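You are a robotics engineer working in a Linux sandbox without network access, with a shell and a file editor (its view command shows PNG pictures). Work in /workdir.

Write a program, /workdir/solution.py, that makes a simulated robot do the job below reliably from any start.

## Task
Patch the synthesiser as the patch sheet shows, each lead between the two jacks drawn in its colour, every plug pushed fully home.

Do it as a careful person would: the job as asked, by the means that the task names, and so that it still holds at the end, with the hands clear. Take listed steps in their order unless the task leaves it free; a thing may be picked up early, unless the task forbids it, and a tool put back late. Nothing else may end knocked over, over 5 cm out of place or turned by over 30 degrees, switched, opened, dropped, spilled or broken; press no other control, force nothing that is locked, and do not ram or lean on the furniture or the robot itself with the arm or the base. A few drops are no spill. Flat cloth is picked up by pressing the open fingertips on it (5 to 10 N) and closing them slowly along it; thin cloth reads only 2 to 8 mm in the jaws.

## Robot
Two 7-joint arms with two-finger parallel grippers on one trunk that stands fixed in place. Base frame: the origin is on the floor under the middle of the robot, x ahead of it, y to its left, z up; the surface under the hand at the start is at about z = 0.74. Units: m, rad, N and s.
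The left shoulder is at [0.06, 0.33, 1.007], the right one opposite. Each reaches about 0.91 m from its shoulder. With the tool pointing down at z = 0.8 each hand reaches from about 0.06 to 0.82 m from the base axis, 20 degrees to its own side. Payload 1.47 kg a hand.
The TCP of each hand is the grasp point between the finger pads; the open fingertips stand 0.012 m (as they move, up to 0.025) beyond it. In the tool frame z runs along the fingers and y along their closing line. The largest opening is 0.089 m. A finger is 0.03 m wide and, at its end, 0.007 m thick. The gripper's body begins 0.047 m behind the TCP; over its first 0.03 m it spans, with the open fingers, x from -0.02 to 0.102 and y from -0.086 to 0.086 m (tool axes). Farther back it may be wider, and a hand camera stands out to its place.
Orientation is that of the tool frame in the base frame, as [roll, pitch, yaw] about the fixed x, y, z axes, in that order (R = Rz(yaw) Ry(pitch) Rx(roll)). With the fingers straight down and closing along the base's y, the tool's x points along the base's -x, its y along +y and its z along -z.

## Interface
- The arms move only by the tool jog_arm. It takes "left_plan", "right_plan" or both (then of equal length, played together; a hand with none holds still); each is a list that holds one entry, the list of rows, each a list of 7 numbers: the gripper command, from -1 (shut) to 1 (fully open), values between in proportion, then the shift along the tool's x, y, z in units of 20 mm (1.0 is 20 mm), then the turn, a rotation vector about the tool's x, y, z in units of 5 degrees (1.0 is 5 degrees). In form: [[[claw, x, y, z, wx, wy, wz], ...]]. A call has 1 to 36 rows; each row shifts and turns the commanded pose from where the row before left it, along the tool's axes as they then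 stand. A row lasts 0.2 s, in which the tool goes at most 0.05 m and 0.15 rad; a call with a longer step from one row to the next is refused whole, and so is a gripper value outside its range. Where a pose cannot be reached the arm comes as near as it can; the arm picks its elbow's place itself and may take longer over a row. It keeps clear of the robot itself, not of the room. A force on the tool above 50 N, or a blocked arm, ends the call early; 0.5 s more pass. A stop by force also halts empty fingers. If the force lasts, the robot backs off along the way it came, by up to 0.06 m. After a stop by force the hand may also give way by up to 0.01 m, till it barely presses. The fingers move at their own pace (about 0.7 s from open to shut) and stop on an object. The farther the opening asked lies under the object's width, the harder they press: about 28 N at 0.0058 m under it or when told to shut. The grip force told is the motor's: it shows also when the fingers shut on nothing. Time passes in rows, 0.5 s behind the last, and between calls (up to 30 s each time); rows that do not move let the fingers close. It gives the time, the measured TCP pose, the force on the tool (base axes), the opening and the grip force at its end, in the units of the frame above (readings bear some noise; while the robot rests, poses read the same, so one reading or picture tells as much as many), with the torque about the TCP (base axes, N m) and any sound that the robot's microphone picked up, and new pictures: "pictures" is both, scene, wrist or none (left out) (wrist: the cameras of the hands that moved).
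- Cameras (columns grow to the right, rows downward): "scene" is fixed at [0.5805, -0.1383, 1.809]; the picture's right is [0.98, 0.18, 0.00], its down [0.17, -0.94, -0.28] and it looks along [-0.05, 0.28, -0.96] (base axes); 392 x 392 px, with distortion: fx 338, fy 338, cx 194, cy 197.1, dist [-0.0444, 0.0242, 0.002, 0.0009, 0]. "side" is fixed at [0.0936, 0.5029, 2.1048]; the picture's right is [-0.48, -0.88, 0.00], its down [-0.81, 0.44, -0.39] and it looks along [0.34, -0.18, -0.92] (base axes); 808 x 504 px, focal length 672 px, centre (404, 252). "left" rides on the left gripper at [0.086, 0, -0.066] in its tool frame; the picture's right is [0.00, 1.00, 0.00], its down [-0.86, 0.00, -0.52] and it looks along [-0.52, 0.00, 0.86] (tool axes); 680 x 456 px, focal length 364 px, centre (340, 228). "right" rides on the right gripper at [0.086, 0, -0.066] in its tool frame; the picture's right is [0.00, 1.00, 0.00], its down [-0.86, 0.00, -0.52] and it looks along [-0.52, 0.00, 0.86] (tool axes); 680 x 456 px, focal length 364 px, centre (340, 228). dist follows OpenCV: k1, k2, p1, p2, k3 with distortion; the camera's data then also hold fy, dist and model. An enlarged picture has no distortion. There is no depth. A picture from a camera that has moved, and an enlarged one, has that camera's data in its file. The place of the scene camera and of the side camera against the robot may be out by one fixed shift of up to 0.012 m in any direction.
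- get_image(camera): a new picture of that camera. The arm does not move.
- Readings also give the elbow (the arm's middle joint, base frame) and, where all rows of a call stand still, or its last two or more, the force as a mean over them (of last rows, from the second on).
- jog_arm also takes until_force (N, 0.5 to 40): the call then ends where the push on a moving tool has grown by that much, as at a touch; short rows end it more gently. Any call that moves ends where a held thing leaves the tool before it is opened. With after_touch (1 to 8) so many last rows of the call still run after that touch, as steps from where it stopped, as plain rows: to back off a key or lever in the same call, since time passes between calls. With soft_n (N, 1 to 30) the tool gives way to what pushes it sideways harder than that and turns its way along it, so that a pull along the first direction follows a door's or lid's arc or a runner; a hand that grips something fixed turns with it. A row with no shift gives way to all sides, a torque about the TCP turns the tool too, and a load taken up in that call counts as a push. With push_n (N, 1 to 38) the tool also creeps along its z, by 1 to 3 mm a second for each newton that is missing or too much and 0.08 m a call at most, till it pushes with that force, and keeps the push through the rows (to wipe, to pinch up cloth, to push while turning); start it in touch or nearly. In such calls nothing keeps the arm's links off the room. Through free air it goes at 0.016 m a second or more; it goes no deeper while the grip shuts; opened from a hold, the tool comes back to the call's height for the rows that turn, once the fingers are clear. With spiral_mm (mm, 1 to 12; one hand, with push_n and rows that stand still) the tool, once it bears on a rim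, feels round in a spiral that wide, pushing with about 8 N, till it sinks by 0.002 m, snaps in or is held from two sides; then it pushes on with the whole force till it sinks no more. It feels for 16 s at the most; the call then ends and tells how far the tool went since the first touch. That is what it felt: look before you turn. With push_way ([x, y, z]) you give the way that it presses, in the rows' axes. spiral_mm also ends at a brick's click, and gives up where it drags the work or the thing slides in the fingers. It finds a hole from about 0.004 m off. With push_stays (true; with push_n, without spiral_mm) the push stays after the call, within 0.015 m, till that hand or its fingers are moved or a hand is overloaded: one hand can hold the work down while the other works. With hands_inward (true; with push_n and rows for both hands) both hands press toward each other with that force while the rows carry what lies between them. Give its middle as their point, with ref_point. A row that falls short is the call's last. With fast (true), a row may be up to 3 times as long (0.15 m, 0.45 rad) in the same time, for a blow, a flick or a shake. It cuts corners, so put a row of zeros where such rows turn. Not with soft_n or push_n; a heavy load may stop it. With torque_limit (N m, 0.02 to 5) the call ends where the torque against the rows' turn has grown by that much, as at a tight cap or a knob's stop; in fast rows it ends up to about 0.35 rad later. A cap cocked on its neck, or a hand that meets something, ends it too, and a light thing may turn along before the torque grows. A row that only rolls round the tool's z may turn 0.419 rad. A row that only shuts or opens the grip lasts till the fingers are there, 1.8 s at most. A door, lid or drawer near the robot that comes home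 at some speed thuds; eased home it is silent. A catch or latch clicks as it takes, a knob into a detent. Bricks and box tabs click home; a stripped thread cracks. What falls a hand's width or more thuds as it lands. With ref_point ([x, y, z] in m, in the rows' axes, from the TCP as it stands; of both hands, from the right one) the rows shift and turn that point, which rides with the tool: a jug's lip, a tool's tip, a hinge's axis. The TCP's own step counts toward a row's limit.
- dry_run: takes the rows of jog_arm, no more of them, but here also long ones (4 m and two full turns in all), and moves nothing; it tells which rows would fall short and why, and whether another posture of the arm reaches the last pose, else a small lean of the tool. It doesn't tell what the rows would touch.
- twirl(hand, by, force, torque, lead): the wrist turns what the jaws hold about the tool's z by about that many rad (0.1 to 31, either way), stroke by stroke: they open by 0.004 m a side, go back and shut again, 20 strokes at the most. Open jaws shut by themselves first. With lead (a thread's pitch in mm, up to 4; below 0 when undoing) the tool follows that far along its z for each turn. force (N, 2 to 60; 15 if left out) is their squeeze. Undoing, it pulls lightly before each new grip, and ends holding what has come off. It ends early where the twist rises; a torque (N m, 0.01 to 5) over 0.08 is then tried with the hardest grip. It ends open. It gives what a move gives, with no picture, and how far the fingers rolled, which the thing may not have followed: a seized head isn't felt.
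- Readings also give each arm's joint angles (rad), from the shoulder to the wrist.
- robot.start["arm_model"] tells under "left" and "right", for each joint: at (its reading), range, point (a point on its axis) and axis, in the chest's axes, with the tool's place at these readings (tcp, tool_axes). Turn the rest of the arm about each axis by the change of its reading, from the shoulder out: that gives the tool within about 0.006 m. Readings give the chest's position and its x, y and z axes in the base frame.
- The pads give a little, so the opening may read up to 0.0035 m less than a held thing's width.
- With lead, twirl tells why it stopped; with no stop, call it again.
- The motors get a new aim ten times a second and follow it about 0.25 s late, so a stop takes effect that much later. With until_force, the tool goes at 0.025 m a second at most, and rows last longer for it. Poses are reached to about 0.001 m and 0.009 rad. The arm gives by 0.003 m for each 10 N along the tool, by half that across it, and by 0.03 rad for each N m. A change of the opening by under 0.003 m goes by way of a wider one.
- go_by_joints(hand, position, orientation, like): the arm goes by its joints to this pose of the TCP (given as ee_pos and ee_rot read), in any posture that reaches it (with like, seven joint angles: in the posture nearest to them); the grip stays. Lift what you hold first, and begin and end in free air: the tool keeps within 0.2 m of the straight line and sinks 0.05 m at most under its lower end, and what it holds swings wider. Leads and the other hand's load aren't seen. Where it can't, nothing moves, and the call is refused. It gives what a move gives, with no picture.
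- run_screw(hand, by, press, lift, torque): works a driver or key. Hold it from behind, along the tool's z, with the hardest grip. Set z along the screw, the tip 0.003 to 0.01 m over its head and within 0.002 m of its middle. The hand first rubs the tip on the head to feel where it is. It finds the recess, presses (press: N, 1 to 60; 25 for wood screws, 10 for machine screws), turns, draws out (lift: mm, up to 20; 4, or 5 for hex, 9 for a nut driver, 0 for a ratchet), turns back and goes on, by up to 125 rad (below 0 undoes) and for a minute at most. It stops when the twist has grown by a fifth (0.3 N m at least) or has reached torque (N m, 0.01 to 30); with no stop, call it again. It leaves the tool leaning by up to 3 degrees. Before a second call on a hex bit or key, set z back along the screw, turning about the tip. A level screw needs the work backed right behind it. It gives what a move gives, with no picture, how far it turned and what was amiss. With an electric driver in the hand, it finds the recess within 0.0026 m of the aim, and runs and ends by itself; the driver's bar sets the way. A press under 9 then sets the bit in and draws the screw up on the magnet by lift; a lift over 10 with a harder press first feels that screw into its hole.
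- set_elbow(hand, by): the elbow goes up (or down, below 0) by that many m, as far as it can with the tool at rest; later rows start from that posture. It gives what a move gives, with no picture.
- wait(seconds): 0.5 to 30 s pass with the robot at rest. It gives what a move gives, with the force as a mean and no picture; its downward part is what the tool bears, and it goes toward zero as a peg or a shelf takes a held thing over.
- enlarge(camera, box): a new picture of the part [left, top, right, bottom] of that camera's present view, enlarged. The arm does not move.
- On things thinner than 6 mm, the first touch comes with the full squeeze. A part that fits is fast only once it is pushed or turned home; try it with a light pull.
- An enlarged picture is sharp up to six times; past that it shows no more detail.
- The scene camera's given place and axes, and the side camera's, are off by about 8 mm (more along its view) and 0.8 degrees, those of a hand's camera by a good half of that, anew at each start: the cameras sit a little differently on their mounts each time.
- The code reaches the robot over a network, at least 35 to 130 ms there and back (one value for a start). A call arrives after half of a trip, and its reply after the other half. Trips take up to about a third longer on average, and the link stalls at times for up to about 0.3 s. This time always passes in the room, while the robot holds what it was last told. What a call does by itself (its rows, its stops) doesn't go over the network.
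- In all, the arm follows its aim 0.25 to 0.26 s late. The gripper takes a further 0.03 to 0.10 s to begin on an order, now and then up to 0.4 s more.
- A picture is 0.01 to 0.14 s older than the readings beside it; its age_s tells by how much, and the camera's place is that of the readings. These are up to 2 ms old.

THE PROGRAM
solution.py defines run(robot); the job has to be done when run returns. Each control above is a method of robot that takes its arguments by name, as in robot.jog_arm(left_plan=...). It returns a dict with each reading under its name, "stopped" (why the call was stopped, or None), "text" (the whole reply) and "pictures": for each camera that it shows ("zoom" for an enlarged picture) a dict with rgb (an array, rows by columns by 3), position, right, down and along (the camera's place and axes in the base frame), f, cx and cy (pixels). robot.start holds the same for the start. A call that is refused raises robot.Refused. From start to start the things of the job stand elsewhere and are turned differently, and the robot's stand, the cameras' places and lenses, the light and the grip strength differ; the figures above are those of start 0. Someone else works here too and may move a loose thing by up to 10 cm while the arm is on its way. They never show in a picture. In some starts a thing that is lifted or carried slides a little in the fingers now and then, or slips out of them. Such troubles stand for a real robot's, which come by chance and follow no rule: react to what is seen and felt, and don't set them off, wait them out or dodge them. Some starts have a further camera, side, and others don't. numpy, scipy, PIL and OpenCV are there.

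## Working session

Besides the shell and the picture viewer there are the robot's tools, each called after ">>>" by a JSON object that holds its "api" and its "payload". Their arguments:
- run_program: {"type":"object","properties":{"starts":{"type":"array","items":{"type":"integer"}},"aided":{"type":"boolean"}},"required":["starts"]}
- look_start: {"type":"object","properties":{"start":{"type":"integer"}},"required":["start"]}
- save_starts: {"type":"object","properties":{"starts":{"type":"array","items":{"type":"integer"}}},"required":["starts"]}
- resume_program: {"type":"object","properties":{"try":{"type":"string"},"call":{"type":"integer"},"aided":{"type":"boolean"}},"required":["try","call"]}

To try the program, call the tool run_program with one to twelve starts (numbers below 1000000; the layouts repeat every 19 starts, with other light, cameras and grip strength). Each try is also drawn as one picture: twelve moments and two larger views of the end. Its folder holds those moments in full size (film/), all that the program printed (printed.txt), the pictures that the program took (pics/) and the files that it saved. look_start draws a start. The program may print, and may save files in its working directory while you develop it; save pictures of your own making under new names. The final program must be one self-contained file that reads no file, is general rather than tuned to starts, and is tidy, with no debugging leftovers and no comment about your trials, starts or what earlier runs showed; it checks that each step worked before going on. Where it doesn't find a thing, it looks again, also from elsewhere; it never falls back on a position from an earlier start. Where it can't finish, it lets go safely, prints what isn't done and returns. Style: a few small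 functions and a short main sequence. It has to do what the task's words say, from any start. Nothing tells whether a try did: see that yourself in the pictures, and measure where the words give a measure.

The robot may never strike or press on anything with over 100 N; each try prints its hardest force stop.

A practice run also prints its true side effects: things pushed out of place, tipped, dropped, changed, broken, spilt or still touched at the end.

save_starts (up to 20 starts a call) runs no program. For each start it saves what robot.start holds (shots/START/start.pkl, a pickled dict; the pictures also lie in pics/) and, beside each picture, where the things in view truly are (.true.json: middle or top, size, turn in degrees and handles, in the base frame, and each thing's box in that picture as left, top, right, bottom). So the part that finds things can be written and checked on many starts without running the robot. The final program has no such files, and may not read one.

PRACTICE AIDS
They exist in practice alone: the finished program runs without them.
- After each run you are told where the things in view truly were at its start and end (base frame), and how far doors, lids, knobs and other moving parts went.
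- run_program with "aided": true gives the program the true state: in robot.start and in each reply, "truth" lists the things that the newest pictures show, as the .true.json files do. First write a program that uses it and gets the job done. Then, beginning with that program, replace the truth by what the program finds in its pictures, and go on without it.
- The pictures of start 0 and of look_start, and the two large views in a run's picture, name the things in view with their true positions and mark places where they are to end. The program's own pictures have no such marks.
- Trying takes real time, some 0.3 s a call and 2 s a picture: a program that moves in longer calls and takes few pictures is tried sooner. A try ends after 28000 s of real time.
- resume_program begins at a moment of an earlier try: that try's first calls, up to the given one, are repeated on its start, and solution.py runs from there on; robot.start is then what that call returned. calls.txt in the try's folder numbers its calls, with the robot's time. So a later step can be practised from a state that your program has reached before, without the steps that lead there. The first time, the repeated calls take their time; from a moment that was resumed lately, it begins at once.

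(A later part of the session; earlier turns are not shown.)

```bash
cd /workdir && cat src/d_job.py
```

```text
# The job

def flat(point):
    return np.array([point[0], point[1], 0.0])


def behind_plug(plug, camera_side):
    """The pose that holds a barrel from behind, 10 mm of it showing."""
    return Pose(plug.face, frame(plug.way, camera_side)).moved(z=-0.0345)


def over_lying_plug(hand, plug):
    """The pose that pinches a lying plug (the right hand its shaft, the left its barrel), short of the wrist's stops."""
    bearing = azimuth_of(SHOULDER[hand] - plug.face)
    along, dead_angle = (0.021, 12) if hand == "right" else (-0.02, 10)
    azimuth = bearing + np.clip((azimuth_of(plug.way) - bearing) % 360, dead_angle, 360 - dead_angle)
    return within_reach(hand, Pose(plug.face + plug.way * along + UP * 0.0195, down(azimuth)))


def lying_plug(view, colour, apart_from=None):
    sight = view.axes @ (0, -0.15, 1)
    middle = view.place - sight * (view.place[2] - TRAY - 0.025) / sight[2]
    return find_plug([view], colour, Pose(middle, np.eye(3)), (0.22, 0.22, 0.03, 180, 10), apart_from)


class Patcher:
    def __init__(self, robot):
        self.arms = Arms(robot)
        self.panel = self.jacks = self.sheet = self.grasp = None
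        self.tray_views, self.patched, self.seated = {}, [], []

    def spot(self, ahead, left, height):
        """A point given from the middle of the panel, at a height over the floor."""
        return flat(self.panel.place) + (ahead, left, height)

    def rest_pose(self, hand):
        if hand == "left":
            return Pose(self.spot(-0.03, 0.02, 1.08), down(-30))
        return Pose(self.spot(-0.02, -0.42, 1.02), down(120))

    def lookouts(self, hand):
        """Poses from which a hand sees its tray, and then the rest of its side of the desk."""
        sights = {"left": ((0.03, 0.25, -90, 0.27), (-0.03, 0.0, -150, 0.38), (0.05, 0.1, 0, 0.38)),
                  "right": ((0.07, -0.35, 165, 0.27), (0.0, -0.22, 90, 0.33), (0.12, -0.35, -30, 0.33))}
        return [within_reach(hand, looking_at(self.spot(ahead, left, TRAY), down(azimuth), distance))
                for ahead, left, azimuth, distance in sights[hand]]

    def handover_place(self, height):
        place = self.spot(0.09, -0.27, height)
        return np.array([min(place[0], 0.68), place[1], height])

    def find_panel(self):
        arms = self.arms
        for x, y in ((0.5, 0.16), (0.56, 0.04), (0.52, 0.28)):
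            arms.move(left=Pose(np.array([x, y, 1.08]), down(-160 if y > 0.2 else 180)), right=Pose(np.array([0.5, -0.3, 1.02]), down(160)), spin=0.4)
            guess = Pose(np.array([x + 0.07, y, PANEL]), np.eye(3))
            fit, self.panel, _ = find_grid(arms.look("left"), guess, 0.14, 20, nut_marks)
            if fit > 0.39:
                return
        raise Mishap("the synthesiser was not found")

    def survey(self):
        """Calibrate both cameras on the jacks, look into the trays and read the sheet."""
        arms, views = self.arms, []
        self.find_panel()
        for hand, left, sights in (("left", 0, ((-143, 0), (-90, 45), (37, 0))), ("right", -0.05, ((-90, -30), (90, 25), (180, 0)))):
            for azimuth, tilt in sights:
                arms.move(**{hand: looking_at(self.spot(0, left, PANEL), down(azimuth, tilt), 0.25)}, spin=0.35, rest=2)
                views.append((hand, arms.look(hand)))
            if hand == "left":
                arms.swing("left", self.lookouts("left")[0])
        self.panel, arms.mounting = calibrate(views, self.panel)
        arms.cast = {hand: colour_cast(view, self.panel) for hand, view in views}
        self.jacks = grid_points(self.panel)
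        for ahead, left, tilt in ((0.02, -0.01, -45), (0.0, -0.06, -40), (0.03, 0.03, -50)):
            arms.move(right=Pose(self.spot(ahead, left, 0.97), down(175, tilt)), rest=2)
            self.sheet = read_sheet(arms.look("right"), self.panel)
            if self.sheet:
                break
        else:
            raise Mishap("the patch sheet could not be read")
        arms.move(right=self.lookouts("right")[0], rest=2)
        self.tray_views = {hand: arms.look(hand) for hand in SHOULDER}

    def rise(self):
        """Lift low hands clear of the desk and the leads, unless a lead ties them down."""
        arms = self.arms
        tied = len(self.seated) + arms.holds("left") + arms.holds("right") > 1
        for hand in SHOULDER:
            pose, holds = arms.pose(hand), arms.holds(hand)
            lift = (1.14 if holds else 1.01) - pose.place[2]
            if lift > 0.04 and not (tied and holds):
                back = pose if holds else pose.moved(z=-0.04)
                arms.move(**{hand: [within_reach(hand, back), within_reach(hand, Pose(flat(back.place) + UP * (pose.place[2] + lift), pose.axes))]}, rest=0)

    def search(self, colour):
        """Look for a lying lead, first where it was last seen; return the hand that saw it, its view and the better plug."""
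        arms = self.arms
        hands = sorted(SHOULDER, key=lambda hand: -lying_plug(self.tray_views[hand], colour).fit)
        for poses in zip(*map(self.lookouts, hands)):
            for hand, other, pose in zip(hands, hands[::-1], poses):
                self.rise()
                arms.swing(other, self.rest_pose(other))
                arms.swing(hand, within_reach(hand, Pose(flat(pose.place) + UP * max(pose.place[2], 1.02), pose.axes)))
                arms.move(**{hand: pose}, rest=2)
                view = arms.look(hand)
                first = lying_plug(view, colour)
                if first.fit > 0.45:
                    second = lying_plug(view, colour, first)
                    on_right = np.cross(second.face - first.face, first.way)[2] > 0
                    return hand, view, first if second.fit < 0.45 or on_right == (hand == "right") else second
        raise Mishap(f"the {colour} lead was not found")

    def fetch(self, colour):
        """Pick a lead up by one plug and carry it towards the place where the hands meet."""
        arms = self.arms
        hand, view, plug = self.search(colour)
        thickness = SHAFT_WIDTH if hand == "right" else BARREL_WIDTH
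        arms.opening[hand] = thickness + 0.017
        arms.move(**{hand: within_reach(hand, over_lying_plug(hand, plug).raised(0.06))}, rest=2)
        plug = find_plug([view, arms.look(hand)], colour, Pose(plug.face, frame(UP, plug.way)), (0.018, 0.015, 0.025, 15, 15))
        if plug.fit < 0.42:
            raise Mishap(f"the {colour} lead is no longer where it was seen")
        goal = over_lying_plug(hand, plug)
        arms.move(**{hand: goal.raised(0.01)}, step=0.02)
        arms.feel(hand, goal.raised(-0.008), 3, 0.003)
        arms.move(**{hand: arms.pose(hand).raised(0.0015)}, rest=0)
        if not arms.pinch(hand, thickness):
            raise Mishap(f"the {colour} plug was not gripped")
        pose = arms.pose(hand)
        lift = [within_reach(hand, pose.raised(0.12)), within_reach(hand, pose.raised(0.33))]
        if hand == "left":
            self.grasp = None
            lift[1] = Pose(lift[1].place, frame(heading(0, 45), heading(-90)))
            lift += [Pose(self.spot(0.04, 0.16, 1.3), frame(heading(-25, 35), heading(-90, -45))), Pose(self.spot(0.04, -0.2, 1.32), down(-70, 90))]
        arms.move(**{hand: lift})

    def pinch_shaft(self, goal):
        """Close the right hand on a shaft, trying again nearer its tip if the barrel was caught."""
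        for nearer in (0, 0.009, 0.018):
            self.arms.move(right=goal.moved(x=nearer), step=0.02, rest=0)
            if self.arms.pinch("right", SHAFT_WIDTH):
                return
            if self.arms.pinched < SHAFT_WIDTH:
                break
        raise Mishap("the right hand missed a plug's shaft")

    def pass_to_right(self, colour):
        """Hand the plug that the left hand has picked up to the right hand, tip up."""
        arms = self.arms
        meeting = Plug(self.handover_place(1.24) - (0.04, 0, 0), UP)
        arms.opening["right"] = 0.04
        arms.move(left=across_plug(meeting, heading(-90), -0.02, 0.0195), right=across_plug(meeting, heading(90), 0.021, 0.08), rest=2)
        held = arms.pose("left").moved(x=0.02, z=0.0195)
        plug = find_plug([arms.look("left"), arms.look("right")], colour, held, (0.014, 0.001, 0.012, 0, 35))
        if plug.fit < 0.25:
            plug = Plug(held.place, held.axes[:, 0])
        self.pinch_shaft(across_plug(plug, -held.axes[:, 2], 0.021, 0.014))
        arms.grip("left", 0.04)
        arms.move(left=[arms.pose("left").moved(z=-0.1), Pose(self.spot(-0.03, -0.05, 1.12), down(-70, 10))])

    def present(self):
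        self.rise()
        self.arms.move(right=across_plug(Plug(self.handover_place(1.16), heading(0, 20)), heading(90), 0.021, 0.014), spin=0.2)

    def take(self, colour):
        """With the left hand, take the barrel of the plug that the right hand holds."""
        arms, right = self.arms, self.arms.pose("right")
        camera_side = right.axes[:, 1] * np.sign(right.axes[2, 1])
        guess = right.moved(x=-0.021, z=0.012)
        arms.opening["left"] = 0.04
        watch = behind_plug(Plug(guess.place, right.axes[:, 0]), camera_side).moved(x=0.05, z=-0.04)
        arms.swing("left", watch.moved(x=0.015, z=-0.02))
        arms.move(left=watch, rest=2)
        plug = find_plug([arms.look("left")], colour, guess, (0.014, 0.0005, 0.022, 0, 40), bare=False)
        if plug.fit < 0.4:
            raise Mishap(f"the {colour} plug was not seen in the right hand")
        goal = behind_plug(plug, camera_side)
        arms.move(left=[goal.moved(x=0.03, z=-0.003), goal], step=0.015, spin=0.14)
        if not arms.pinch("left", BARREL_WIDTH):
            arms.move(left=[goal.moved(x=0.03, z=-0.003), watch], rest=0)
            raise Mishap(f"the left hand missed the {colour} plug")
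        left, right = arms.pose("left"), arms.pose("right")
        way = unit(np.cross(left.axes[:, 1], right.axes[:, 1]))
        way *= np.sign(way @ plug.way)
        normals = np.array([left.axes[:, 1], right.axes[:, 1], way])
        face = np.linalg.solve(normals, np.sum(normals * [left.place, right.place, plug.face], axis=1))
        self.grasp = Plug((face - left.place) @ left.axes, way @ left.axes)
        arms.grip("right", 0.035)
        arms.move(right=within_reach("right", arms.pose("right").moved(z=-0.055)), rest=0)

    def catch(self, colour):
        """With the right hand, catch the shaft of the plug that dangles from the left."""
        arms = self.arms
        hang = behind_plug(Plug(self.handover_place(1.23), heading(0, 10)), UP)
        guess = Pose(hang.place + (-0.04, 0, -0.28), frame(heading(90), -UP))
        if np.linalg.norm(arms.pose("left").place - hang.place) > 0.12:
            self.rise()
            arms.swing("right", self.rest_pose("right"))
        arms.opening["right"] = 0.07
        arms.move(left=hang, right=guess.moved(x=0.021, z=-0.09), rest=4)
        plug = find_plug([arms.look("right")], colour, guess, (0.04, 0.059, 0.04, 30, 25))
        if plug.fit < 0.4:
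            raise Mishap(f"the {colour} lead's loose plug was not seen")
        arms.move(right=across_plug(Plug(plug.face, -UP), heading(90), 0.022, 0.05), rest=2)
        plug = find_plug([arms.look("right")], colour, Pose(plug.face, guess.axes), (0.02, 0.04, 0.03, 30, 25))
        if plug.fit < 0.4:
            raise Mishap(f"the {colour} lead's loose plug was lost from sight")
        self.pinch_shaft(across_plug(plug, heading(90), 0.024, 0.01))

    def over_jack(self, jack, azimuth, height):
        """The left hand's pose that holds its plug upright with the tip this high over a jack."""
        axes = down(azimuth) @ turn(turn_between(self.grasp.way, UP))
        return Pose(jack + UP * (height + SHAFT) - axes @ self.grasp.face, axes)

    def insert(self, jack, azimuth):
        """Push the left hand's plug in till it snaps home, let go and rise clear."""
        arms = self.arms
        arms.move(left=self.over_jack(jack, azimuth, 0.015), step=0.025, rest=2)
        if not arms.holds("left") or not (self.seated or arms.holds("right")):
            raise Mishap("a plug slipped out on the way to its jack")
        find_nut(arms.look("left"), jack, 0.004)
        arms.move(left=self.over_jack(jack, azimuth, 0.003), step=0.006, rest=0)
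        arms.heard.clear()
        arms.push("left", push_n=26, spiral_mm=7)
        if "snap" not in arms.heard and arms.pose("left").place[2] < self.over_jack(jack, azimuth, -0.01).place[2]:
            arms.push("left", push_n=36)
        if "snap" not in arms.heard:
            arms.move(left=[arms.pose("left").raised(0.04), within_reach("left", self.over_jack(jack, azimuth, 0.11))], step=0.02)
            raise Mishap("a plug did not go home")
        self.seated.append((jack, self.over_jack(jack, azimuth, -SHAFT)))
        arms.grip("left", 0.026)
        pose = arms.pose("left")
        arms.move(left=[pose.raised(0.07), within_reach("left", pose.raised(0.2))], step=0.03, rest=0)

    def unplug(self):
        """Draw out a lead's first plug again, so that its loose one dangles."""
        arms = self.arms
        jack, pose = self.seated[-1]
        self.rise()
        arms.swing("right", self.rest_pose("right"))
        arms.swing("left", within_reach("left", pose.raised(0.2)))
        arms.opening["left"] = 0.026
        arms.move(left=[pose.raised(0.07), pose], step=0.025)
        if not arms.pinch("left", BARREL_WIDTH):
            raise Mishap("a seated plug could not be gripped again")
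        pose = arms.pose("left")
        self.grasp = Plug((jack - pose.place) @ pose.axes, -UP @ pose.axes)
        self.seated.pop()
        arms.move(left=pose.raised(0.05), step=0.008)

    def camera_azimuth(self, jack):
        """A side for the left hand's camera over this jack, clear of the leads already in."""
        def room(azimuth):
            camera = jack + heading(azimuth) * 0.08
            return min([np.linalg.norm(a + (b - a) * part - camera) for a, b in self.patched for part in np.linspace(0, 1, 6)], default=1)
        return max((115, 90, 0, -30), key=lambda azimuth: min(room(azimuth), 0.038))

    def waiting_pose(self, jack):
        """Where the right hand offers a lead's second plug, turned so that both arms reach it well."""
        def offer(azimuth):
            plug = Plug(jack + (-0.085, -0.14, 0.13), heading(azimuth + 90, 55))
            right = across_plug(plug, heading(azimuth), 0.021, 0.01)
            left = behind_plug(plug, UP).moved(x=0.07, z=-0.07)
            return min(spare_reach("right", right.moved(z=-0.05)), spare_reach("left", left), 0.04), right

        return max(map(offer, (135, 130, 125, 120, 115)), key=lambda pair: pair[0])[1]

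    def advance(self, colour):
        """Take the next step with a lead, whichever the hands' holds call for."""
        arms = self.arms
        left, right = arms.holds("left"), arms.holds("right")
        first, second = self.jacks[self.sheet[colour]]
        if self.seated and left:
            arms.move(left=within_reach("left", self.over_jack(second, -60, 0.11)), right=self.rest_pose("right"), step=0.04, rest=0)
            self.insert(second, -60)
        elif self.seated and right:
            self.take(colour)
        elif self.seated:
            self.unplug()
        elif left and not self.grasp:
            self.pass_to_right(colour)
        elif left and right:
            azimuth = self.camera_azimuth(first)
            arms.move(left=within_reach("left", self.over_jack(first, azimuth, 0.17)), right=self.waiting_pose(first), step=0.035, spin=0.18, rest=0)
            self.insert(first, azimuth)
        elif left:
            self.catch(colour)
        elif right:
            self.present()
            self.take(colour)
        else:
            self.fetch(colour)

    def let_go(self):
        """Set down whatever is held, and lift both hands clear."""
        arms = self.arms
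        for hand in SHOULDER:
            if arms.holds(hand) and not self.seated and not (hand == "left" and arms.holds("right")):
                tray = self.lookouts(hand)[0]
                arms.move(**{hand: [within_reach(hand, Pose(flat(tray.place) + UP * height, tray.axes)) for height in (1.15, TRAY + 0.07)]})
            arms.grip(hand, 0.03)
        self.rise()

    def patch_lead(self, colour):
        """Work at one lead till both its plugs are home; tell whether they are."""
        self.seated, mishaps = [], 0
        while len(self.seated) < 2:
            try:
                self.advance(colour)
            except Mishap as mishap:
                mishaps += 1
                if mishaps > 4:
                    print(f"The {colour} lead is not patched: {mishap}.")
                    self.let_go()
                    return False
        self.patched.append([jack for jack, _ in self.seated])
        return True


def lead_order(sheet):
    return sorted(sheet, key=lambda name: np.mean([k // 3 - 0.6 * (k % 3) for k in sheet[name]]))


def run(robot):
    patcher = Patcher(robot)
    patcher.survey()
    for colour in lead_order(patcher.sheet):
        patcher.patch_lead(colour)
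```

```bash
cd /workdir && cat src/b_vis.py && cat src/z_dbg.py
```

```text
# Seeing

class View:
    """A hand camera's picture, corrected for the camera's mounting and colour cast."""

    def __init__(self, picture, mounting=np.zeros(6), cast=np.ones(3)):
        self.picture = picture
        self.rgb = (picture["rgb"] / cast).astype(np.float32)
        self.mount(mounting)

    def mount(self, mounting):
        axes = np.column_stack([self.picture[name] for name in ("right", "down", "along")])
        self.place, self.axes = self.picture["position"] + axes @ mounting[:3], axes @ turn(mounting[3:])
        return self

    def pixels(self, points):
        local = (points - self.place) @ self.axes
        centre = self.picture["cx"], self.picture["cy"]
        return local[..., :2] / np.maximum(local[..., 2:], 1e-3) * self.picture["f"] + centre

    def sample(self, points):
        """The picture's colours at a two-dimensional array of points in space; black outside it."""
        return cv2.remap(self.rgb, self.pixels(points).astype(np.float32), None, cv2.INTER_LINEAR)


def patch(pose, half_x, half_y, pitch):
    """A raster of points in the x-y plane of a pose."""
    nx, ny = int(half_x / pitch), int(half_y / pitch)
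    i, j = np.mgrid[-nx:nx + 1, -ny:ny + 1]
    return pose.place + (i[..., None] * pose.axes[:, 0] + j[..., None] * pose.axes[:, 1]) * pitch


def ring_mean(image, inner, outer):
    """Each pixel's mean over the ring between two radii, in pixels."""
    radius = np.hypot(*np.mgrid[-int(outer) - 1:int(outer) + 2, -int(outer) - 1:int(outer) + 2])
    kernel = np.clip(radius - inner + 0.5, 0, 1) * np.clip(outer - radius + 0.5, 0, 1)
    return cv2.filter2D(image, -1, (kernel / kernel.sum()).astype(np.float32))


def nut_marks(rgb):
    """Bright rings round dark holes, in a raster of one pixel to the millimetre."""
    grey = np.log(rgb.mean(axis=2) + 15)
    hole, rim, panel = (ring_mean(grey, *radii) for radii in ((-1, 2.6), (4.4, 6), (7.8, 9)))
    return np.clip(np.minimum(rim - hole, 1.5 * (rim - panel) + 0.1), 0, 0.5)


def dot_marks(rgb):
    """Inked discs on paper, in a raster of one pixel to the millimetre."""
    ink = np.log(rgb.min(axis=2) + 15)
    lightest_within = cv2.dilate(ink, cv2.getStructuringElement(cv2.MORPH_ELLIPSE, (9, 9)))
    return np.clip(ring_mean(ink, 11, 13) - lightest_within, 0, 0.3) * (rgb.max(axis=2) > 0)


def grid_points(pose):
    return pose.place + GRID @ pose.axes.T


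def find_grid(view, guess, reach, swing, marks):
    """Slide, turn and scale the jack grid in its plane; return its mean mark, pose and points."""
    points = patch(guess, reach + 0.09, reach + 0.17, 0.001)
    marked = cv2.GaussianBlur(cv2.dilate(marks(view.sample(points)), np.ones((3, 3))), (0, 0), 1.5)
    size, best = 2 * int(reach / 0.001) + 1, (-1,)
    corner = (np.array(marked.shape) - size) // 2
    for angle in np.radians(np.arange(-swing, swing + 1, 1.0)):
        for scale in np.arange(0.92, 1.09, 0.02):
            steps = np.round(GRID @ turn(UP * angle).T * scale / 0.001).astype(int)[:, :2] + corner
            total = sum(marked[i:i + size, j:j + size] for i, j in steps) / len(GRID)
            if total.max() > best[0]:
                found = points[tuple((steps + np.unravel_index(total.argmax(), total.shape)).T)]
                best = total.max(), Pose(found.mean(axis=0), guess.axes @ turn(UP * angle)), found
    return best


def find_nut(view, near, reach):
    """The middle of the empty jack within reach of a point, or None."""
    points = patch(Pose(near, np.eye(3)), reach + 0.01, reach + 0.01, 0.00025)
    rgb = view.sample(points)
    grey = np.log(rgb.mean(axis=2) + 15)
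    hole, rim, panel = (ring_mean(grey, *radii) for radii in ((-1, 13.6), (16.8, 24.8), (29.6, 36)))
    mark = (np.minimum(rim - hole, 0.15 + rim - panel) + 2 * rim - hole - panel)[40:-40, 40:-40]
    i, j = np.unravel_index(mark.argmax(), mark.shape)
    if mark[i, j] > 0.4 and 0 < min(i, j) and max(i, j) < len(mark) - 1 and rgb[i + 10:i + 70, j + 10:j + 70].any(axis=2).all():
        return points[i + 40, j + 40]
    return None


def calibrate(views, panel):
    """Fit the panel's pose and both cameras' mountings to the jacks seen in (hand, view) pairs."""
    def unpack(x):
        return Pose(x[:3], turn(UP * x[3])), {"left": x[4:10], "right": x[10:]}

    def misfit(x):
        pose, mounting = unpack(x)
        errors = [view.mount(mounting[hand]).pixels(grid_points(pose)[list(nuts)]) - list(nuts.values())
                  for hand, view, nuts in seen if nuts]
        return np.concatenate([np.concatenate(errors).ravel(), x[4:] / np.tile([0.008] * 3 + [0.016] * 3, 2)])

    x = np.r_[panel.place, np.radians(azimuth_of(panel.axes[:, 0])), np.zeros(12)]
    for first in (True, False):
        panel, mounting = unpack(x)
        seen = []
        for hand, view in views:
            view.mount(mounting[hand])
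            guesses = find_grid(view, panel, 0.03, 3, nut_marks)[2] if first else grid_points(panel)
            nuts = [find_nut(view, guess, 0.004) for guess in guesses]
            seen.append((hand, view, {k: view.pixels(nut) for k, nut in enumerate(nuts) if nut is not None}))
        if sum(len(nuts) >= 8 for _, _, nuts in seen) < len(views) - 1:
            raise Mishap("too few jacks were seen to calibrate the cameras")
        x = least_squares(misfit, x, loss="soft_l1", f_scale=0.5, x_scale=0.01).x
    return unpack(x)


def colour_cast(view, panel):
    """The tint that a camera gives to the neutral panel."""
    mean = view.sample(patch(panel, 0.038, 0.125, 0.001)).mean(axis=(0, 1))
    return mean / mean.mean()


def read_sheet(view, panel):
    """The two jacks (as indices of GRID) of each colour on the sheet behind the panel, or None."""
    guess = Pose(panel.place + (0.185, 0, 0.04), frame(heading(180, -15), UP))
    _, sheet, dots = find_grid(view, guess, 0.11, 6, dot_marks)
    jacks = {}
    for k, dot in enumerate(dots):
        around = view.sample(patch(Pose(dot, sheet.axes), 0.015, 0.015, 0.001))
        paper = np.percentile(around, 85, axis=(0, 1))
        ink = np.median(around[10:-10, 10:-10], axis=(0, 1)) / np.maximum(paper, 1)
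        colour = min(TONES, key=lambda name: np.linalg.norm(ink / max(ink.max(), 0.01) - TONES[name]))
        if colour != "white" or ink.max() > 0.8:
            jacks.setdefault(colour, []).append(k)
    return jacks if jacks and all(len(pair) == 2 for pair in jacks.values()) else None


def tone_of(rgb, haze=1):
    return (rgb + haze) / (rgb.max(axis=-1, keepdims=True) + haze)


def colour_match(rgb, colour):
    """How surely these colours are those of a lead of that colour, from 0 to 1."""
    tone, light = tone_of(rgb), rgb.max(axis=-1)
    own = np.linalg.norm(tone - TONES[colour], axis=-1)
    rival = np.min([np.linalg.norm(tone - TONES[other], axis=-1) for other in TONES if other != colour], axis=0)
    lit = np.clip((light - 30) / 90 if colour == "white" else light / 40, 0, 1)
    return np.clip(0.5 + (rival - own) / 0.15, 0, 1) * np.clip(2.3 - own / 0.15, 0, 1) * lit


def plug_scores(view, colour, faces, ways, gap, bare):
    """How well each supposed plug fits the picture in colour and outline, up to 1."""
    sight = unit(faces - view.place)
    side = unit(np.cross(ways, sight))
    basis = np.stack([ways, side, np.cross(ways, side), np.cross(sight, side)], axis=1) / 1000
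    gap = max(gap, 800 * np.linalg.norm(faces[0] - view.place) / view.picture["f"])
    across, ahead = np.eye(4)[[1, 3]]

    def colours(rows):
        """Rows give millimetres along the plug, across it, round it towards the camera, and ahead in the picture."""
        return view.sample(faces[:, None] + np.array(rows) @ basis)

    def step(rows, offset):
        return np.linalg.norm(colours(rows + offset) - colours(rows - offset), axis=2)

    def edge(rows, normal, tangent):
        strength = np.maximum(step(rows, normal * gap) - step(rows, tangent * gap), 0)
        return (strength / (strength + 4 + 16 * min(TONES[colour]))).mean(axis=1)

    def flanks(alongs, radii):
        return [edge([(along, sign * radius, 0, 0) for along, radius in np.broadcast(alongs, radii)], across, ahead) for sign in (1, -1)]

    def rim(along, offsets):
        return edge([(along, offset, np.sqrt(6.5 ** 2 - offset ** 2), 0) for offset in offsets], ahead, across)

    match = colour_match(colours([(-along, offset, 5, 0) for along in (4, 14, 24) for offset in (-3, 3)] + [(-36, 0, 3, 0)]), colour).mean(axis=1)
    barrel = [*flanks(np.linspace(-2, -26, 5), 6.5), rim(0, (-4, -1.5, 1.5, 4))]
    tail = np.mean([*flanks((-34, -37, -39), (3.8, 3.3, 3)), *flanks((-45, -48), 2.1), rim(-28, (-5.5, 5.5))], axis=0)
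    plain = 1 - edge([(-along, offset, 5, 0) for along in np.linspace(5, 23, 5) for offset in (-3, 3)], ahead, across)
    score = 0.14 * sum(barrel) + 0.2 * np.min(barrel, axis=0) + 0.38 * tail
    if bare:
        shaft = np.mean(flanks(np.linspace(8, 26, 4), 3.2), axis=0) + edge([(26.8, 0, 0, 3.2)], ahead, across) / 2
        score = 0.7 * score + 0.2 * (shaft - np.mean(flanks((35, 39, 43), 2.4), axis=0))
    return match * plain * score


def stands_out(view, colour, faces, ways):
    """A quick sieve: how far each supposed barrel has the colour and differs from both its sides."""
    middles = faces - ways * BARREL / 2
    side = unit(np.cross(ways, middles - view.place)) * 0.0105
    ahead, behind, left, right = (view.sample((middles + step).reshape(500, -1, 3)).reshape(-1, 3)
                                  for step in (ways * 0.008, ways * -0.008, side, -side))
    contrast = np.minimum(*(np.abs(beside - ahead).sum(axis=1) for beside in (left, right))) - np.abs(behind - ahead).sum(axis=1)
    return colour_match(ahead, colour) * np.tanh(2 * contrast / (ahead.sum(axis=1) + 10))


def find_plug(views, colour, guess, spread, apart_from=None, bare=True):
    """The plug of a colour that fits the views best.

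    It is sought with its face near guess.place and its way near guess's x axis;
    spread bounds the shifts along x, y and z and the turns towards y and z.
    """
    def plugs(x):
        yaw, pitch = np.radians(x[:, 3:]).T
        local = np.column_stack([np.cos(yaw) * np.cos(pitch), np.sin(yaw) * np.cos(pitch), np.sin(pitch)])
        return guess.place + x[:, :3] @ guess.axes.T, local @ guess.axes.T

    def ranked(x, rate, count):
        faces, ways = plugs(x)
        score = np.mean([rate(view, faces, ways) for view in views], axis=0)
        if apart_from is not None:
            offset = faces - apart_from.face + (apart_from.way - ways) * BARREL / 2
            score[np.linalg.norm(np.cross(offset, apart_from.way), axis=1) + np.abs(offset @ apart_from.way) / 4 < 0.011] = -1
        return x[np.argsort(-score)[:count]], score.max()

    random, spread = np.random.default_rng(0), np.array(spread, float)
    x = random.uniform(-spread, spread, (300000 if spread[1] > 0.06 else 30000, 5))
    x, _ = ranked(x, lambda view, faces, ways: stands_out(view, colour, faces, ways), 4000)
    scatter = np.minimum(spread / 2, (0.004, 0.002, 0.004, 8, 8))
    for gap in np.geomspace(2.5, 0.3, 14):
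        best, score = ranked(x, lambda view, faces, ways: plug_scores(view, colour, faces, ways, gap, bare), 100)
        young = np.repeat(best, 10, axis=0)
        young += random.normal(0, 0.4, (len(young), 1)) * (random.permutation(young) - young) * (gap < 1.5)
        x = np.vstack([best, np.clip(young + random.normal(size=young.shape) * scatter, -spread, spread)])
        scatter *= 0.78
    return Plug(*(part[0] for part in plugs(best)), score)



# ---- practice only ----
import pickle as _pk, sys as _sys, time as _tm, traceback as _tb
_LOG=[]
def _who():
    f=_sys._getframe(2); out=[]
    while f:
        n=f.f_code.co_name
        if n in ('_main','run'): break
        if not n.startswith(('<','_')) and n not in('play',): out.append(n)
        f=f.f_back
    return '.'.join(out[::-1][-3:])
def _save(): _pk.dump(_LOG,open('log.pkl','wb'))
class _Proxy:
    def __init__(s,r): s._r=r; s.start=r.start; s.Refused=r.Refused
    def __getattr__(s,name):
        def _call(**k):
            who=_who(); t=_tm.time()
            try: o=getattr(s._r,name)(**k)
            except Exception as e:
                _LOG.append(dict(name='ERR',who=who,text=name+' '+repr(e),pics={})); raise
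            rec={a:b for a,b in o.items() if a!='pictures'}
            rec.update(name=name,who=who,real=_tm.time()-t,opts={a:(len(b[0]) if a.endswith('plan') else b) for a,b in k.items()},pics={})
            for c,p in (o.get('pictures') or {}).items():
                p['index']=len(_LOG); rec['pics'][c]={a:b for a,b in p.items() if a!='rgb'}
                cv2.imwrite(f'm_{len(_LOG):03d}_{c}.png',p['rgb'][...,::-1])
            _LOG.append(rec)
            if len(_LOG)%10==0: _save()
            return o
        return _call
def _plain(x):
    if isinstance(x,View): return ('view',x.picture.get('index'))
    if isinstance(x,(tuple,list)): return [_plain(a) for a in x]
    if isinstance(x,dict): return {a:_plain(b) for a,b in x.items()}
    return x.__name__ if callable(x) else x
def _spy(name):
    fn=globals()[name]
    def _w(*a,**k):
        who=_who(); t=_tm.process_time(); o=fn(*a,**k)
        if 'calibrate' not in who: _LOG.append(dict(name=name,who=who,args=_plain(a),kw=_plain(k),out=_plain(o),cpu=_tm.process_time()-t,pics={}))
        return o
    globals()[name]=_w
for _n in ('find_plug','find_nut','calibrate','read_sheet','colour_cast'): _spy(_n)
_P=[]
_init=Patcher.__init__
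def _pinit(s,r): _init(s,r); _P.append(s)
Patcher.__init__=_pinit
_over=Patcher.insert
def _ins(s,jack,*a,**k):
    _LOG.append(dict(name='note',who='insert',out=_plain((jack,tuple(s.grasp),a)),pics={})); return _over(s,jack,*a,**k)
Patcher.insert=_ins
_minit=Mishap.__init__
def _mi(s,*a): _LOG.append(dict(name='MISHAP',who=_who(),out=a,pics={})); _minit(s,*a)
Mishap.__init__=_mi
class _Enough(BaseException): pass
_lead=Patcher.patch_lead
_LIMIT=99
def _pl(s,*a,**k):
    if len(s.patched)>=_LIMIT: raise _Enough()
    _LOG.append(dict(name='note',who='lead',out=a,pics={})); return _lead(s,*a,**k)
Patcher.patch_lead=_pl
_ONLY=None
_order=lead_order
def lead_order(sh): return _ONLY.split(',') if _ONLY else _order(sh)
_main=run
def run(robot):
    r=_Proxy(robot)
    try: _main(r)
    except _Enough: pass
    except Exception as e:
        _LOG.append(dict(name='ERR',who='',text=_tb.format_exc(),pics={})); print('ERR',repr(e)[:200])
    for c in ('left','right'): r.get_image(camera=c)
    r.enlarge(camera='scene',box=[110,110,290,290])
    _save(); print('leads',len(_P[0].patched),'mishaps',sum(x['name']=='MISHAP' for x in _LOG))
```

>>> {"api": "run_program", "payload": {"starts": [2,4,6,7,9,10,12,13], "aided": true}}

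```text
start 2: the program ran to its end; ended at 824 s after 418 calls; force stops 0; side effects: none; picture: runs/011_start2/film.png
truly, at the start (base frame, m): synthesiser cable middle [0.774, -0.147, 0.751]; synthesiser cable plug middle [0.673, -0.131, 0.754], turned -89.0 degrees; synthesiser cable plug middle [0.673, -0.164, 0.754], turned -90.0 degrees; synthesiser cable middle [0.627, 0.501, 0.751]; synthesiser cable plug middle [0.607, 0.401, 0.754], turned -2.0 degrees; synthesiser cable plug middle [0.641, 0.4, 0.754], turned -2.0 degrees; synthesiser cable middle [0.775, -0.285, 0.751]; synthesiser cable plug middle [0.674, -0.269, 0.754], turned -89.0 degrees; synthesiser cable plug middle [0.675, -0.302, 0.754], turned -90.0 degrees; synthesiser cable middle [0.489, 0.505, 0.751]; synthesiser cable plug middle [0.469, 0.405, 0.754], turned -2.0 degrees; synthesiser cable plug middle [0.503, 0.404, 0.754], turned -2.0 degrees; synthesiser cable middle [0.696, 0.498, 0.751]; synthesiser cable plug middle [0.676, 0.398, 0.754], turned -2.0 degrees; synthesiser cable plug middle [0.71, 0.397, 0.754], turned -2.0 degrees; synthesiser cable middle [0.774, -0.216, 0.751]
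truly, at the end (base frame, m): synthesiser cable middle [0.555, 0.239, 0.812]; synthesiser cable plug middle [0.606, 0.238, 0.795], turned 109.0 degrees; synthesiser cable plug middle [0.569, 0.289, 0.795], turned 114.0 degrees; synthesiser cable middle [0.571, 0.247, 0.886]; synthesiser cable plug middle [0.531, 0.289, 0.795], turned -69.0 degrees; synthesiser cable plug middle [0.567, 0.189, 0.795], turned -53.0 degrees; synthesiser cable middle [0.626, 0.245, 0.85]; synthesiser cable plug middle [0.605, 0.188, 0.795], turned 104.0 degrees; synthesiser cable plug middle [0.55, 0.225, 0.797], turned 126.0 degrees; synthesiser cable middle [0.578, 0.196, 0.889]; synthesiser cable plug middle [0.53, 0.239, 0.796], turned -66.0 degrees; synthesiser cable plug middle [0.604, 0.138, 0.795], turned -55.0 degrees; synthesiser cable middle [0.562, 0.129, 0.821]; synthesiser cable plug middle [0.603, 0.088, 0.795], turned -41.0 degrees; synthesiser cable plug middle [0.529, 0.189, 0.795], turned -70.0 degrees; synthesiser cable middle [0.527, 0.127, 0.811]
leads 8 mishaps 0

start 4: the program ran to its end; ended at 812 s after 419 calls; force stops 0; side effects: none; picture: runs/011_start4/film.png
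truly, at the start (base frame, m): synthesiser cable middle [0.718, -0.151, 0.751]; synthesiser cable plug middle [0.617, -0.134, 0.754], turned -90.0 degrees; synthesiser cable plug middle [0.617, -0.167, 0.754], turned -90.0 degrees; synthesiser cable middle [0.59, 0.503, 0.751]; synthesiser cable plug middle [0.572, 0.402, 0.754], turned -1.0 degrees; synthesiser cable plug middle [0.605, 0.402, 0.754], turned -1.0 degrees; synthesiser cable middle [0.718, -0.289, 0.751]; synthesiser cable plug middle [0.617, -0.272, 0.754], turned -90.0 degrees; synthesiser cable plug middle [0.617, -0.305, 0.754], turned -90.0 degrees; synthesiser cable middle [0.452, 0.505, 0.751]; synthesiser cable plug middle [0.434, 0.404, 0.754], turned -1.0 degrees; synthesiser cable plug middle [0.468, 0.404, 0.754], turned -1.0 degrees; synthesiser cable middle [0.659, 0.502, 0.751]; synthesiser cable plug middle [0.641, 0.401, 0.754], turned -1.0 degrees; synthesiser cable plug middle [0.674, 0.401, 0.754], turned -1.0 degrees; synthesiser cable middle [0.718, -0.22, 0.751]
truly, at the end (base frame, m): synthesiser cable middle [0.504, 0.221, 0.836]; synthesiser cable plug middle [0.567, 0.21, 0.795], turned 113.0 degrees; synthesiser cable plug middle [0.529, 0.26, 0.795], turned 108.0 degrees; synthesiser cable middle [0.523, 0.21, 0.891]; synthesiser cable plug middle [0.491, 0.26, 0.795], turned -65.0 degrees; synthesiser cable plug middle [0.529, 0.16, 0.795], turned -56.0 degrees; synthesiser cable middle [0.509, 0.199, 0.844]; synthesiser cable plug middle [0.567, 0.16, 0.795], turned 105.0 degrees; synthesiser cable middle [0.538, 0.162, 0.889]; synthesiser cable plug middle [0.491, 0.21, 0.795], turned -74.0 degrees; synthesiser cable plug middle [0.567, 0.11, 0.795], turned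 -56.0 degrees; synthesiser cable middle [0.529, 0.101, 0.826]; synthesiser cable plug middle [0.567, 0.06, 0.795], turned -45.0 degrees; synthesiser cable plug middle [0.491, 0.16, 0.795], turned -66.0 degrees; synthesiser cable middle [0.49, 0.097, 0.815]; synthesiser cable plug middle [0.529, 0.06, 0.795], turned 109.0 degrees
leads 8 mishaps 0

start 6: the program ran to its end; ended at 847 s after 434 calls; force stops 0; side effects: none; picture: runs/011_start6/film.png
truly, at the start (base frame, m): synthesiser cable middle [0.72, -0.154, 0.751]; synthesiser cable plug middle [0.62, -0.136, 0.754], turned -90.0 degrees; synthesiser cable plug middle [0.62, -0.17, 0.754], turned -90.0 degrees; synthesiser cable middle [0.589, 0.491, 0.751]; synthesiser cable plug middle [0.572, 0.39, 0.754], turned 0.0 degrees; synthesiser cable plug middle [0.606, 0.39, 0.754], turned 0.0 degrees; synthesiser cable middle [0.719, -0.292, 0.751]; synthesiser cable plug middle [0.619, -0.274, 0.754], turned -90.0 degrees; synthesiser cable plug middle [0.619, -0.308, 0.754], turned -90.0 degrees; synthesiser cable middle [0.451, 0.491, 0.751]; synthesiser cable plug middle [0.434, 0.39, 0.754], turned 0.0 degrees; synthesiser cable plug middle [0.468, 0.39, 0.754], turned 0.0 degrees; synthesiser cable middle [0.658, 0.491, 0.751]; synthesiser cable plug middle [0.641, 0.39, 0.754], turned 0.0 degrees; synthesiser cable plug middle [0.675, 0.39, 0.754], turned 0.0 degrees; synthesiser cable middle [0.72, -0.223, 0.751]
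truly, at the end (base frame, m): synthesiser cable middle [0.575, 0.28, 0.829]; synthesiser cable plug middle [0.564, 0.241, 0.795], turned 94.0 degrees; synthesiser cable middle [0.526, 0.24, 0.885]; synthesiser cable plug middle [0.488, 0.291, 0.795], turned -67.0 degrees; synthesiser cable plug middle [0.526, 0.191, 0.795], turned -55.0 degrees; synthesiser cable middle [0.549, 0.215, 0.894]; synthesiser cable plug middle [0.564, 0.191, 0.795], turned 103.0 degrees; synthesiser cable plug middle [0.526, 0.241, 0.795], turned 121.0 degrees; synthesiser cable middle [0.529, 0.188, 0.868]; synthesiser cable plug middle [0.488, 0.241, 0.795], turned -69.0 degrees; synthesiser cable plug middle [0.565, 0.141, 0.795], turned -53.0 degrees; synthesiser cable middle [0.527, 0.132, 0.825]; synthesiser cable plug middle [0.565, 0.091, 0.795], turned -45.0 degrees; synthesiser cable plug middle [0.488, 0.191, 0.795], turned -68.0 degrees; synthesiser cable middle [0.488, 0.132, 0.816]; synthesiser cable plug middle [0.527, 0.091, 0.795], turned 106.0 degrees
leads 8 mishaps 2

start 7: the program ran to its end; ended at 1455 s after 545 calls; force stops 0; side effects: none; picture: runs/011_start7/film.png
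truly, at the start (base frame, m): synthesiser cable middle [0.718, -0.1, 0.751]; synthesiser cable plug middle [0.617, -0.083, 0.754], turned -90.0 degrees; synthesiser cable plug middle [0.617, -0.117, 0.754], turned -90.0 degrees; synthesiser cable middle [0.644, 0.553, 0.751]; synthesiser cable plug middle [0.626, 0.452, 0.754], turned -1.0 degrees; synthesiser cable plug middle [0.66, 0.452, 0.754], turned -1.0 degrees; synthesiser cable middle [0.718, -0.238, 0.751]; synthesiser cable plug middle [0.617, -0.221, 0.754], turned -90.0 degrees; synthesiser cable plug middle [0.617, -0.255, 0.754], turned -90.0 degrees; synthesiser cable middle [0.506, 0.554, 0.751]; synthesiser cable plug middle [0.488, 0.454, 0.754], turned -1.0 degrees; synthesiser cable plug middle [0.522, 0.454, 0.754], turned -1.0 degrees; synthesiser cable middle [0.713, 0.552, 0.751]; synthesiser cable plug middle [0.695, 0.451, 0.754], turned -1.0 degrees; synthesiser cable plug middle [0.729, 0.451, 0.754], turned -1.0 degrees; synthesiser cable middle [0.718, -0.169, 0.751]
truly, at the end (base frame, m): synthesiser cable middle [0.48, 0.258, 0.85]; synthesiser cable plug middle [0.543, 0.253, 0.795], turned 118.0 degrees; synthesiser cable plug middle [0.5, 0.298, 0.795], turned 148.0 degrees; synthesiser cable middle [0.69, -0.23, 0.751]; synthesiser cable plug middle [0.577, -0.294, 0.748], turned 81.0 degrees; synthesiser cable plug middle [0.63, -0.129, 0.754], turned 68.0 degrees; synthesiser cable middle [0.449, 0.17, 0.82]; synthesiser cable plug middle [0.494, 0.07, 0.797], turned 72.0 degrees; synthesiser cable plug middle [0.506, 0.248, 0.795], turned 165.0 degrees; synthesiser cable middle [0.681, -0.242, 0.754]; synthesiser cable plug middle [0.575, -0.24, 0.754], turned 45.0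 degrees; synthesiser cable plug middle [0.626, -0.156, 0.754], turned 83.0 degrees; synthesiser cable middle [0.68, -0.24, 0.756]; synthesiser cable plug middle [0.642, -0.181, 0.755], turned -57.0 degrees; synthesiser cable plug middle [0.589, -0.22, 0.754], turned -158.0 degrees; synthesiser cable middle [0.645, -0.28, 0.761]
The red lead is not patched: a plug did not go home.
The purple lead is not patched: a plug did not go home.
The yellow lead is not patched: a plug did not go home.
The blue lead is not patched: a plug did not go home.
The green lead is not patched: a plug did not go home.
The pink lead is not patched: a plug did not go home.
The orange lead is not patched: the left hand fell short of its goal.
leads 1 mishaps 35

start 9: the program ran to its end; ended at 879 s after 433 calls; force stops 0; side effects: none; picture: runs/011_start9/film.png
truly, at the start (base frame, m): synthesiser cable middle [0.768, -0.151, 0.751]; synthesiser cable plug middle [0.667, -0.134, 0.754], turned -90.0 degrees; synthesiser cable plug middle [0.667, -0.167, 0.754], turned -90.0 degrees; synthesiser cable middle [0.669, 0.505, 0.751]; synthesiser cable plug middle [0.65, 0.405, 0.754], turned -1.0 degrees; synthesiser cable plug middle [0.684, 0.404, 0.754], turned -1.0 degrees; synthesiser cable middle [0.768, -0.289, 0.751]; synthesiser cable plug middle [0.667, -0.272, 0.754], turned -90.0 degrees; synthesiser cable plug middle [0.667, -0.305, 0.754], turned -90.0 degrees; synthesiser cable middle [0.531, 0.508, 0.751]; synthesiser cable plug middle [0.512, 0.407, 0.754], turned -1.0 degrees; synthesiser cable plug middle [0.546, 0.407, 0.754], turned -1.0 degrees; synthesiser cable middle [0.738, 0.504, 0.751]; synthesiser cable plug middle [0.719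, 0.404, 0.754], turned -1.0 degrees; synthesiser cable plug middle [0.753, 0.403, 0.754], turned -1.0 degrees; synthesiser cable middle [0.768, -0.22, 0.751]
truly, at the end (base frame, m): synthesiser cable middle [0.579, 0.215, 0.829]; synthesiser cable plug middle [0.621, 0.216, 0.795], turned 107.0 degrees; synthesiser cable plug middle [0.584, 0.267, 0.795], turned 118.0 degrees; synthesiser cable middle [0.582, 0.217, 0.885]; synthesiser cable plug middle [0.546, 0.268, 0.795], turned -66.0 degrees; synthesiser cable plug middle [0.581, 0.167, 0.795], turned -56.0 degrees; synthesiser cable middle [0.604, 0.192, 0.894]; synthesiser cable plug middle [0.619, 0.166, 0.795], turned 100.0 degrees; synthesiser cable middle [0.596, 0.168, 0.886]; synthesiser cable plug middle [0.545, 0.218, 0.796], turned -71.0 degrees; synthesiser cable plug middle [0.618, 0.116, 0.795], turned -54.0 degrees; synthesiser cable middle [0.581, 0.108, 0.826]; synthesiser cable plug middle [0.617, 0.066, 0.795], turned -47.0 degrees; synthesiser cable plug middle [0.543, 0.168, 0.795], turned -66.0 degrees; synthesiser cable middle [0.543, 0.092, 0.816]; synthesiser cable plug middle [0.58, 0.117, 0.795], turned 4.0 degrees
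leads 8 mishaps 1

start 10: the program ran to its end; ended at 1033 s after 477 calls; force stops 1, the hardest at 50 N; side effects: none; picture: runs/011_start10/film.png
truly, at the start (base frame, m): synthesiser cable middle [0.773, -0.153, 0.751]; synthesiser cable plug middle [0.672, -0.138, 0.754], turned -89.0 degrees; synthesiser cable plug middle [0.673, -0.172, 0.754], turned -89.0 degrees; synthesiser cable middle [0.639, 0.491, 0.751]; synthesiser cable plug middle [0.622, 0.39, 0.754], turned 0.0 degrees; synthesiser cable plug middle [0.656, 0.39, 0.754], turned 0.0 degrees; synthesiser cable middle [0.775, -0.291, 0.751]; synthesiser cable plug middle [0.674, -0.276, 0.754], turned -89.0 degrees; synthesiser cable plug middle [0.675, -0.31, 0.754], turned -89.0 degrees; synthesiser cable middle [0.501, 0.491, 0.751]; synthesiser cable plug middle [0.484, 0.39, 0.754], turned 0.0 degrees; synthesiser cable plug middle [0.518, 0.39, 0.754], turned 0.0 degrees; synthesiser cable middle [0.708, 0.491, 0.751]; synthesiser cable plug middle [0.691, 0.39, 0.754], turned 0.0 degrees; synthesiser cable plug middle [0.725, 0.39, 0.754], turned 0.0 degrees; synthesiser cable middle [0.774, -0.222, 0.751]
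truly, at the end (base frame, m): synthesiser cable middle [0.547, 0.205, 0.809]; synthesiser cable plug middle [0.642, 0.158, 0.797], turned 36.0 degrees; synthesiser cable plug middle [0.555, 0.262, 0.795], turned 104.0 degrees; synthesiser cable middle [0.543, 0.212, 0.889]; synthesiser cable plug middle [0.541, 0.163, 0.795], turned -63.0 degrees; synthesiser cable middle [0.562, 0.182, 0.894]; synthesiser cable plug middle [0.578, 0.158, 0.795], turned 97.0 degrees; synthesiser cable plug middle [0.548, 0.213, 0.795], turned 109.0 degrees; synthesiser cable middle [0.552, 0.162, 0.887]; synthesiser cable plug middle [0.51, 0.218, 0.795], turned -77.0 degrees; synthesiser cable plug middle [0.571, 0.108, 0.795], turned -64.0 degrees; synthesiser cable middle [0.528, 0.103, 0.855]; synthesiser cable plug middle [0.503, 0.169, 0.799], turned -68.0 degrees; synthesiser cable plug middle [0.564, 0.059, 0.795], turned -67.0 degrees; synthesiser cable middle [0.494, 0.106, 0.814]; synthesiser cable plug middle [0.526, 0.064, 0.795], turned 100.0 degrees
The white lead is not patched: the left hand fell short of its goal.
The orange lead is not patched: the left hand fell short of its goal.
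leads 6 mishaps 10

start 12: the program ran to its end; ended at 828 s after 421 calls; force stops 0; side effects: none; picture: runs/011_start12/film.png
truly, at the start (base frame, m): synthesiser cable middle [0.768, -0.201, 0.751]; synthesiser cable plug middle [0.667, -0.184, 0.754], turned -90.0 degrees; synthesiser cable plug middle [0.667, -0.217, 0.754], turned -90.0 degrees; synthesiser cable middle [0.642, 0.446, 0.751]; synthesiser cable plug middle [0.627, 0.346, 0.754], turned 1.0 degrees; synthesiser cable plug middle [0.661, 0.346, 0.754], turned 1.0 degrees; synthesiser cable middle [0.768, -0.339, 0.751]; synthesiser cable plug middle [0.667, -0.322, 0.754], turned -90.0 degrees; synthesiser cable plug middle [0.667, -0.355, 0.754], turned -90.0 degrees; synthesiser cable middle [0.504, 0.444, 0.751]; synthesiser cable plug middle [0.489, 0.343, 0.754], turned 1.0 degrees; synthesiser cable plug middle [0.523, 0.344, 0.754], turned 1.0 degrees; synthesiser cable middle [0.711, 0.447, 0.751]; synthesiser cable plug middle [0.696, 0.347, 0.754], turned 1.0 degrees; synthesiser cable plug middle [0.73, 0.347, 0.754], turned 1.0 degrees; synthesiser cable middle [0.768, -0.27, 0.751]
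truly, at the end (base frame, m): synthesiser cable middle [0.602, 0.206, 0.828]; synthesiser cable plug middle [0.554, 0.213, 0.795], turned 114.0 degrees; synthesiser cable plug middle [0.595, 0.166, 0.795], turned 91.0 degrees; synthesiser cable middle [0.558, 0.164, 0.886]; synthesiser cable plug middle [0.516, 0.211, 0.795], turned -65.0 degrees; synthesiser cable plug middle [0.561, 0.114, 0.795], turned -56.0 degrees; synthesiser cable middle [0.565, 0.138, 0.865]; synthesiser cable plug middle [0.599, 0.116, 0.795], turned 79.0 degrees; synthesiser cable plug middle [0.557, 0.164, 0.795], turned 106.0 degrees; synthesiser cable middle [0.575, 0.114, 0.885]; synthesiser cable plug middle [0.519, 0.161, 0.795], turned -67.0 degrees; synthesiser cable plug middle [0.602, 0.066, 0.795], turned -56.0 degrees; synthesiser cable middle [0.561, 0.053, 0.826]; synthesiser cable plug middle [0.605, 0.016, 0.795], turned -44.0 degrees; synthesiser cable plug middle [0.523, 0.111, 0.795], turned -68.0 degrees; synthesiser cable middle [0.524, 0.049, 0.816]
leads 8 mishaps 2

start 13: the program ran to its end; ended at 802 s after 381 calls; force stops 0; side effects: none; picture: runs/011_start13/film.png
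truly, at the start (base frame, m): synthesiser cable middle [0.718, -0.151, 0.751]; synthesiser cable plug middle [0.617, -0.134, 0.754], turned -90.0 degrees; synthesiser cable plug middle [0.617, -0.167, 0.754], turned -90.0 degrees; synthesiser cable middle [0.582, 0.504, 0.751]; synthesiser cable plug middle [0.566, 0.403, 0.754], turned 1.0 degrees; synthesiser cable plug middle [0.6, 0.403, 0.754], turned 1.0 degrees; synthesiser cable middle [0.718, -0.289, 0.751]; synthesiser cable plug middle [0.617, -0.272, 0.754], turned -90.0 degrees; synthesiser cable plug middle [0.617, -0.305, 0.754], turned -90.0 degrees; synthesiser cable middle [0.444, 0.501, 0.751]; synthesiser cable plug middle [0.428, 0.4, 0.754], turned 1.0 degrees; synthesiser cable plug middle [0.462, 0.401, 0.754], turned 1.0 degrees; synthesiser cable middle [0.651, 0.505, 0.751]; synthesiser cable plug middle [0.635, 0.404, 0.754], turned 1.0 degrees; synthesiser cable plug middle [0.669, 0.405, 0.754], turned 1.0 degrees; synthesiser cable middle [0.718, -0.22, 0.751]
truly, at the end (base frame, m): synthesiser cable middle [0.518, 0.218, 0.837]; synthesiser cable plug middle [0.553, 0.219, 0.795], turned 108.0 degrees; synthesiser cable plug middle [0.511, 0.265, 0.795], turned 111.0 degrees; synthesiser cable middle [0.509, 0.213, 0.891]; synthesiser cable plug middle [0.473, 0.262, 0.795], turned -68.0 degrees; synthesiser cable plug middle [0.52, 0.166, 0.795], turned -54.0 degrees; synthesiser cable middle [0.493, 0.193, 0.824]; synthesiser cable plug middle [0.557, 0.169, 0.795], turned 103.0 degrees; synthesiser cable plug middle [0.515, 0.216, 0.795], turned 6.0 degrees; synthesiser cable middle [0.578, 0.434, 0.753]; synthesiser cable plug middle [0.574, 0.372, 0.755], turned 109.0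 degrees; synthesiser cable plug middle [0.519, 0.335, 0.753], turned 163.0 degrees; synthesiser cable middle [0.492, 0.099, 0.826]; synthesiser cable plug middle [0.566, 0.07, 0.795], turned -42.0 degrees; synthesiser cable plug middle [0.482, 0.162, 0.795], turned 147.0 degrees; synthesiser cable middle [0.496, 0.095, 0.885]
The yellow lead is not patched: the yellow lead's loose plug was not seen.
The pink lead is not patched: the pink lead is no longer where it was seen.
The orange lead is not patched: the orange lead's loose plug was not seen.
leads 5 mishaps 15
```

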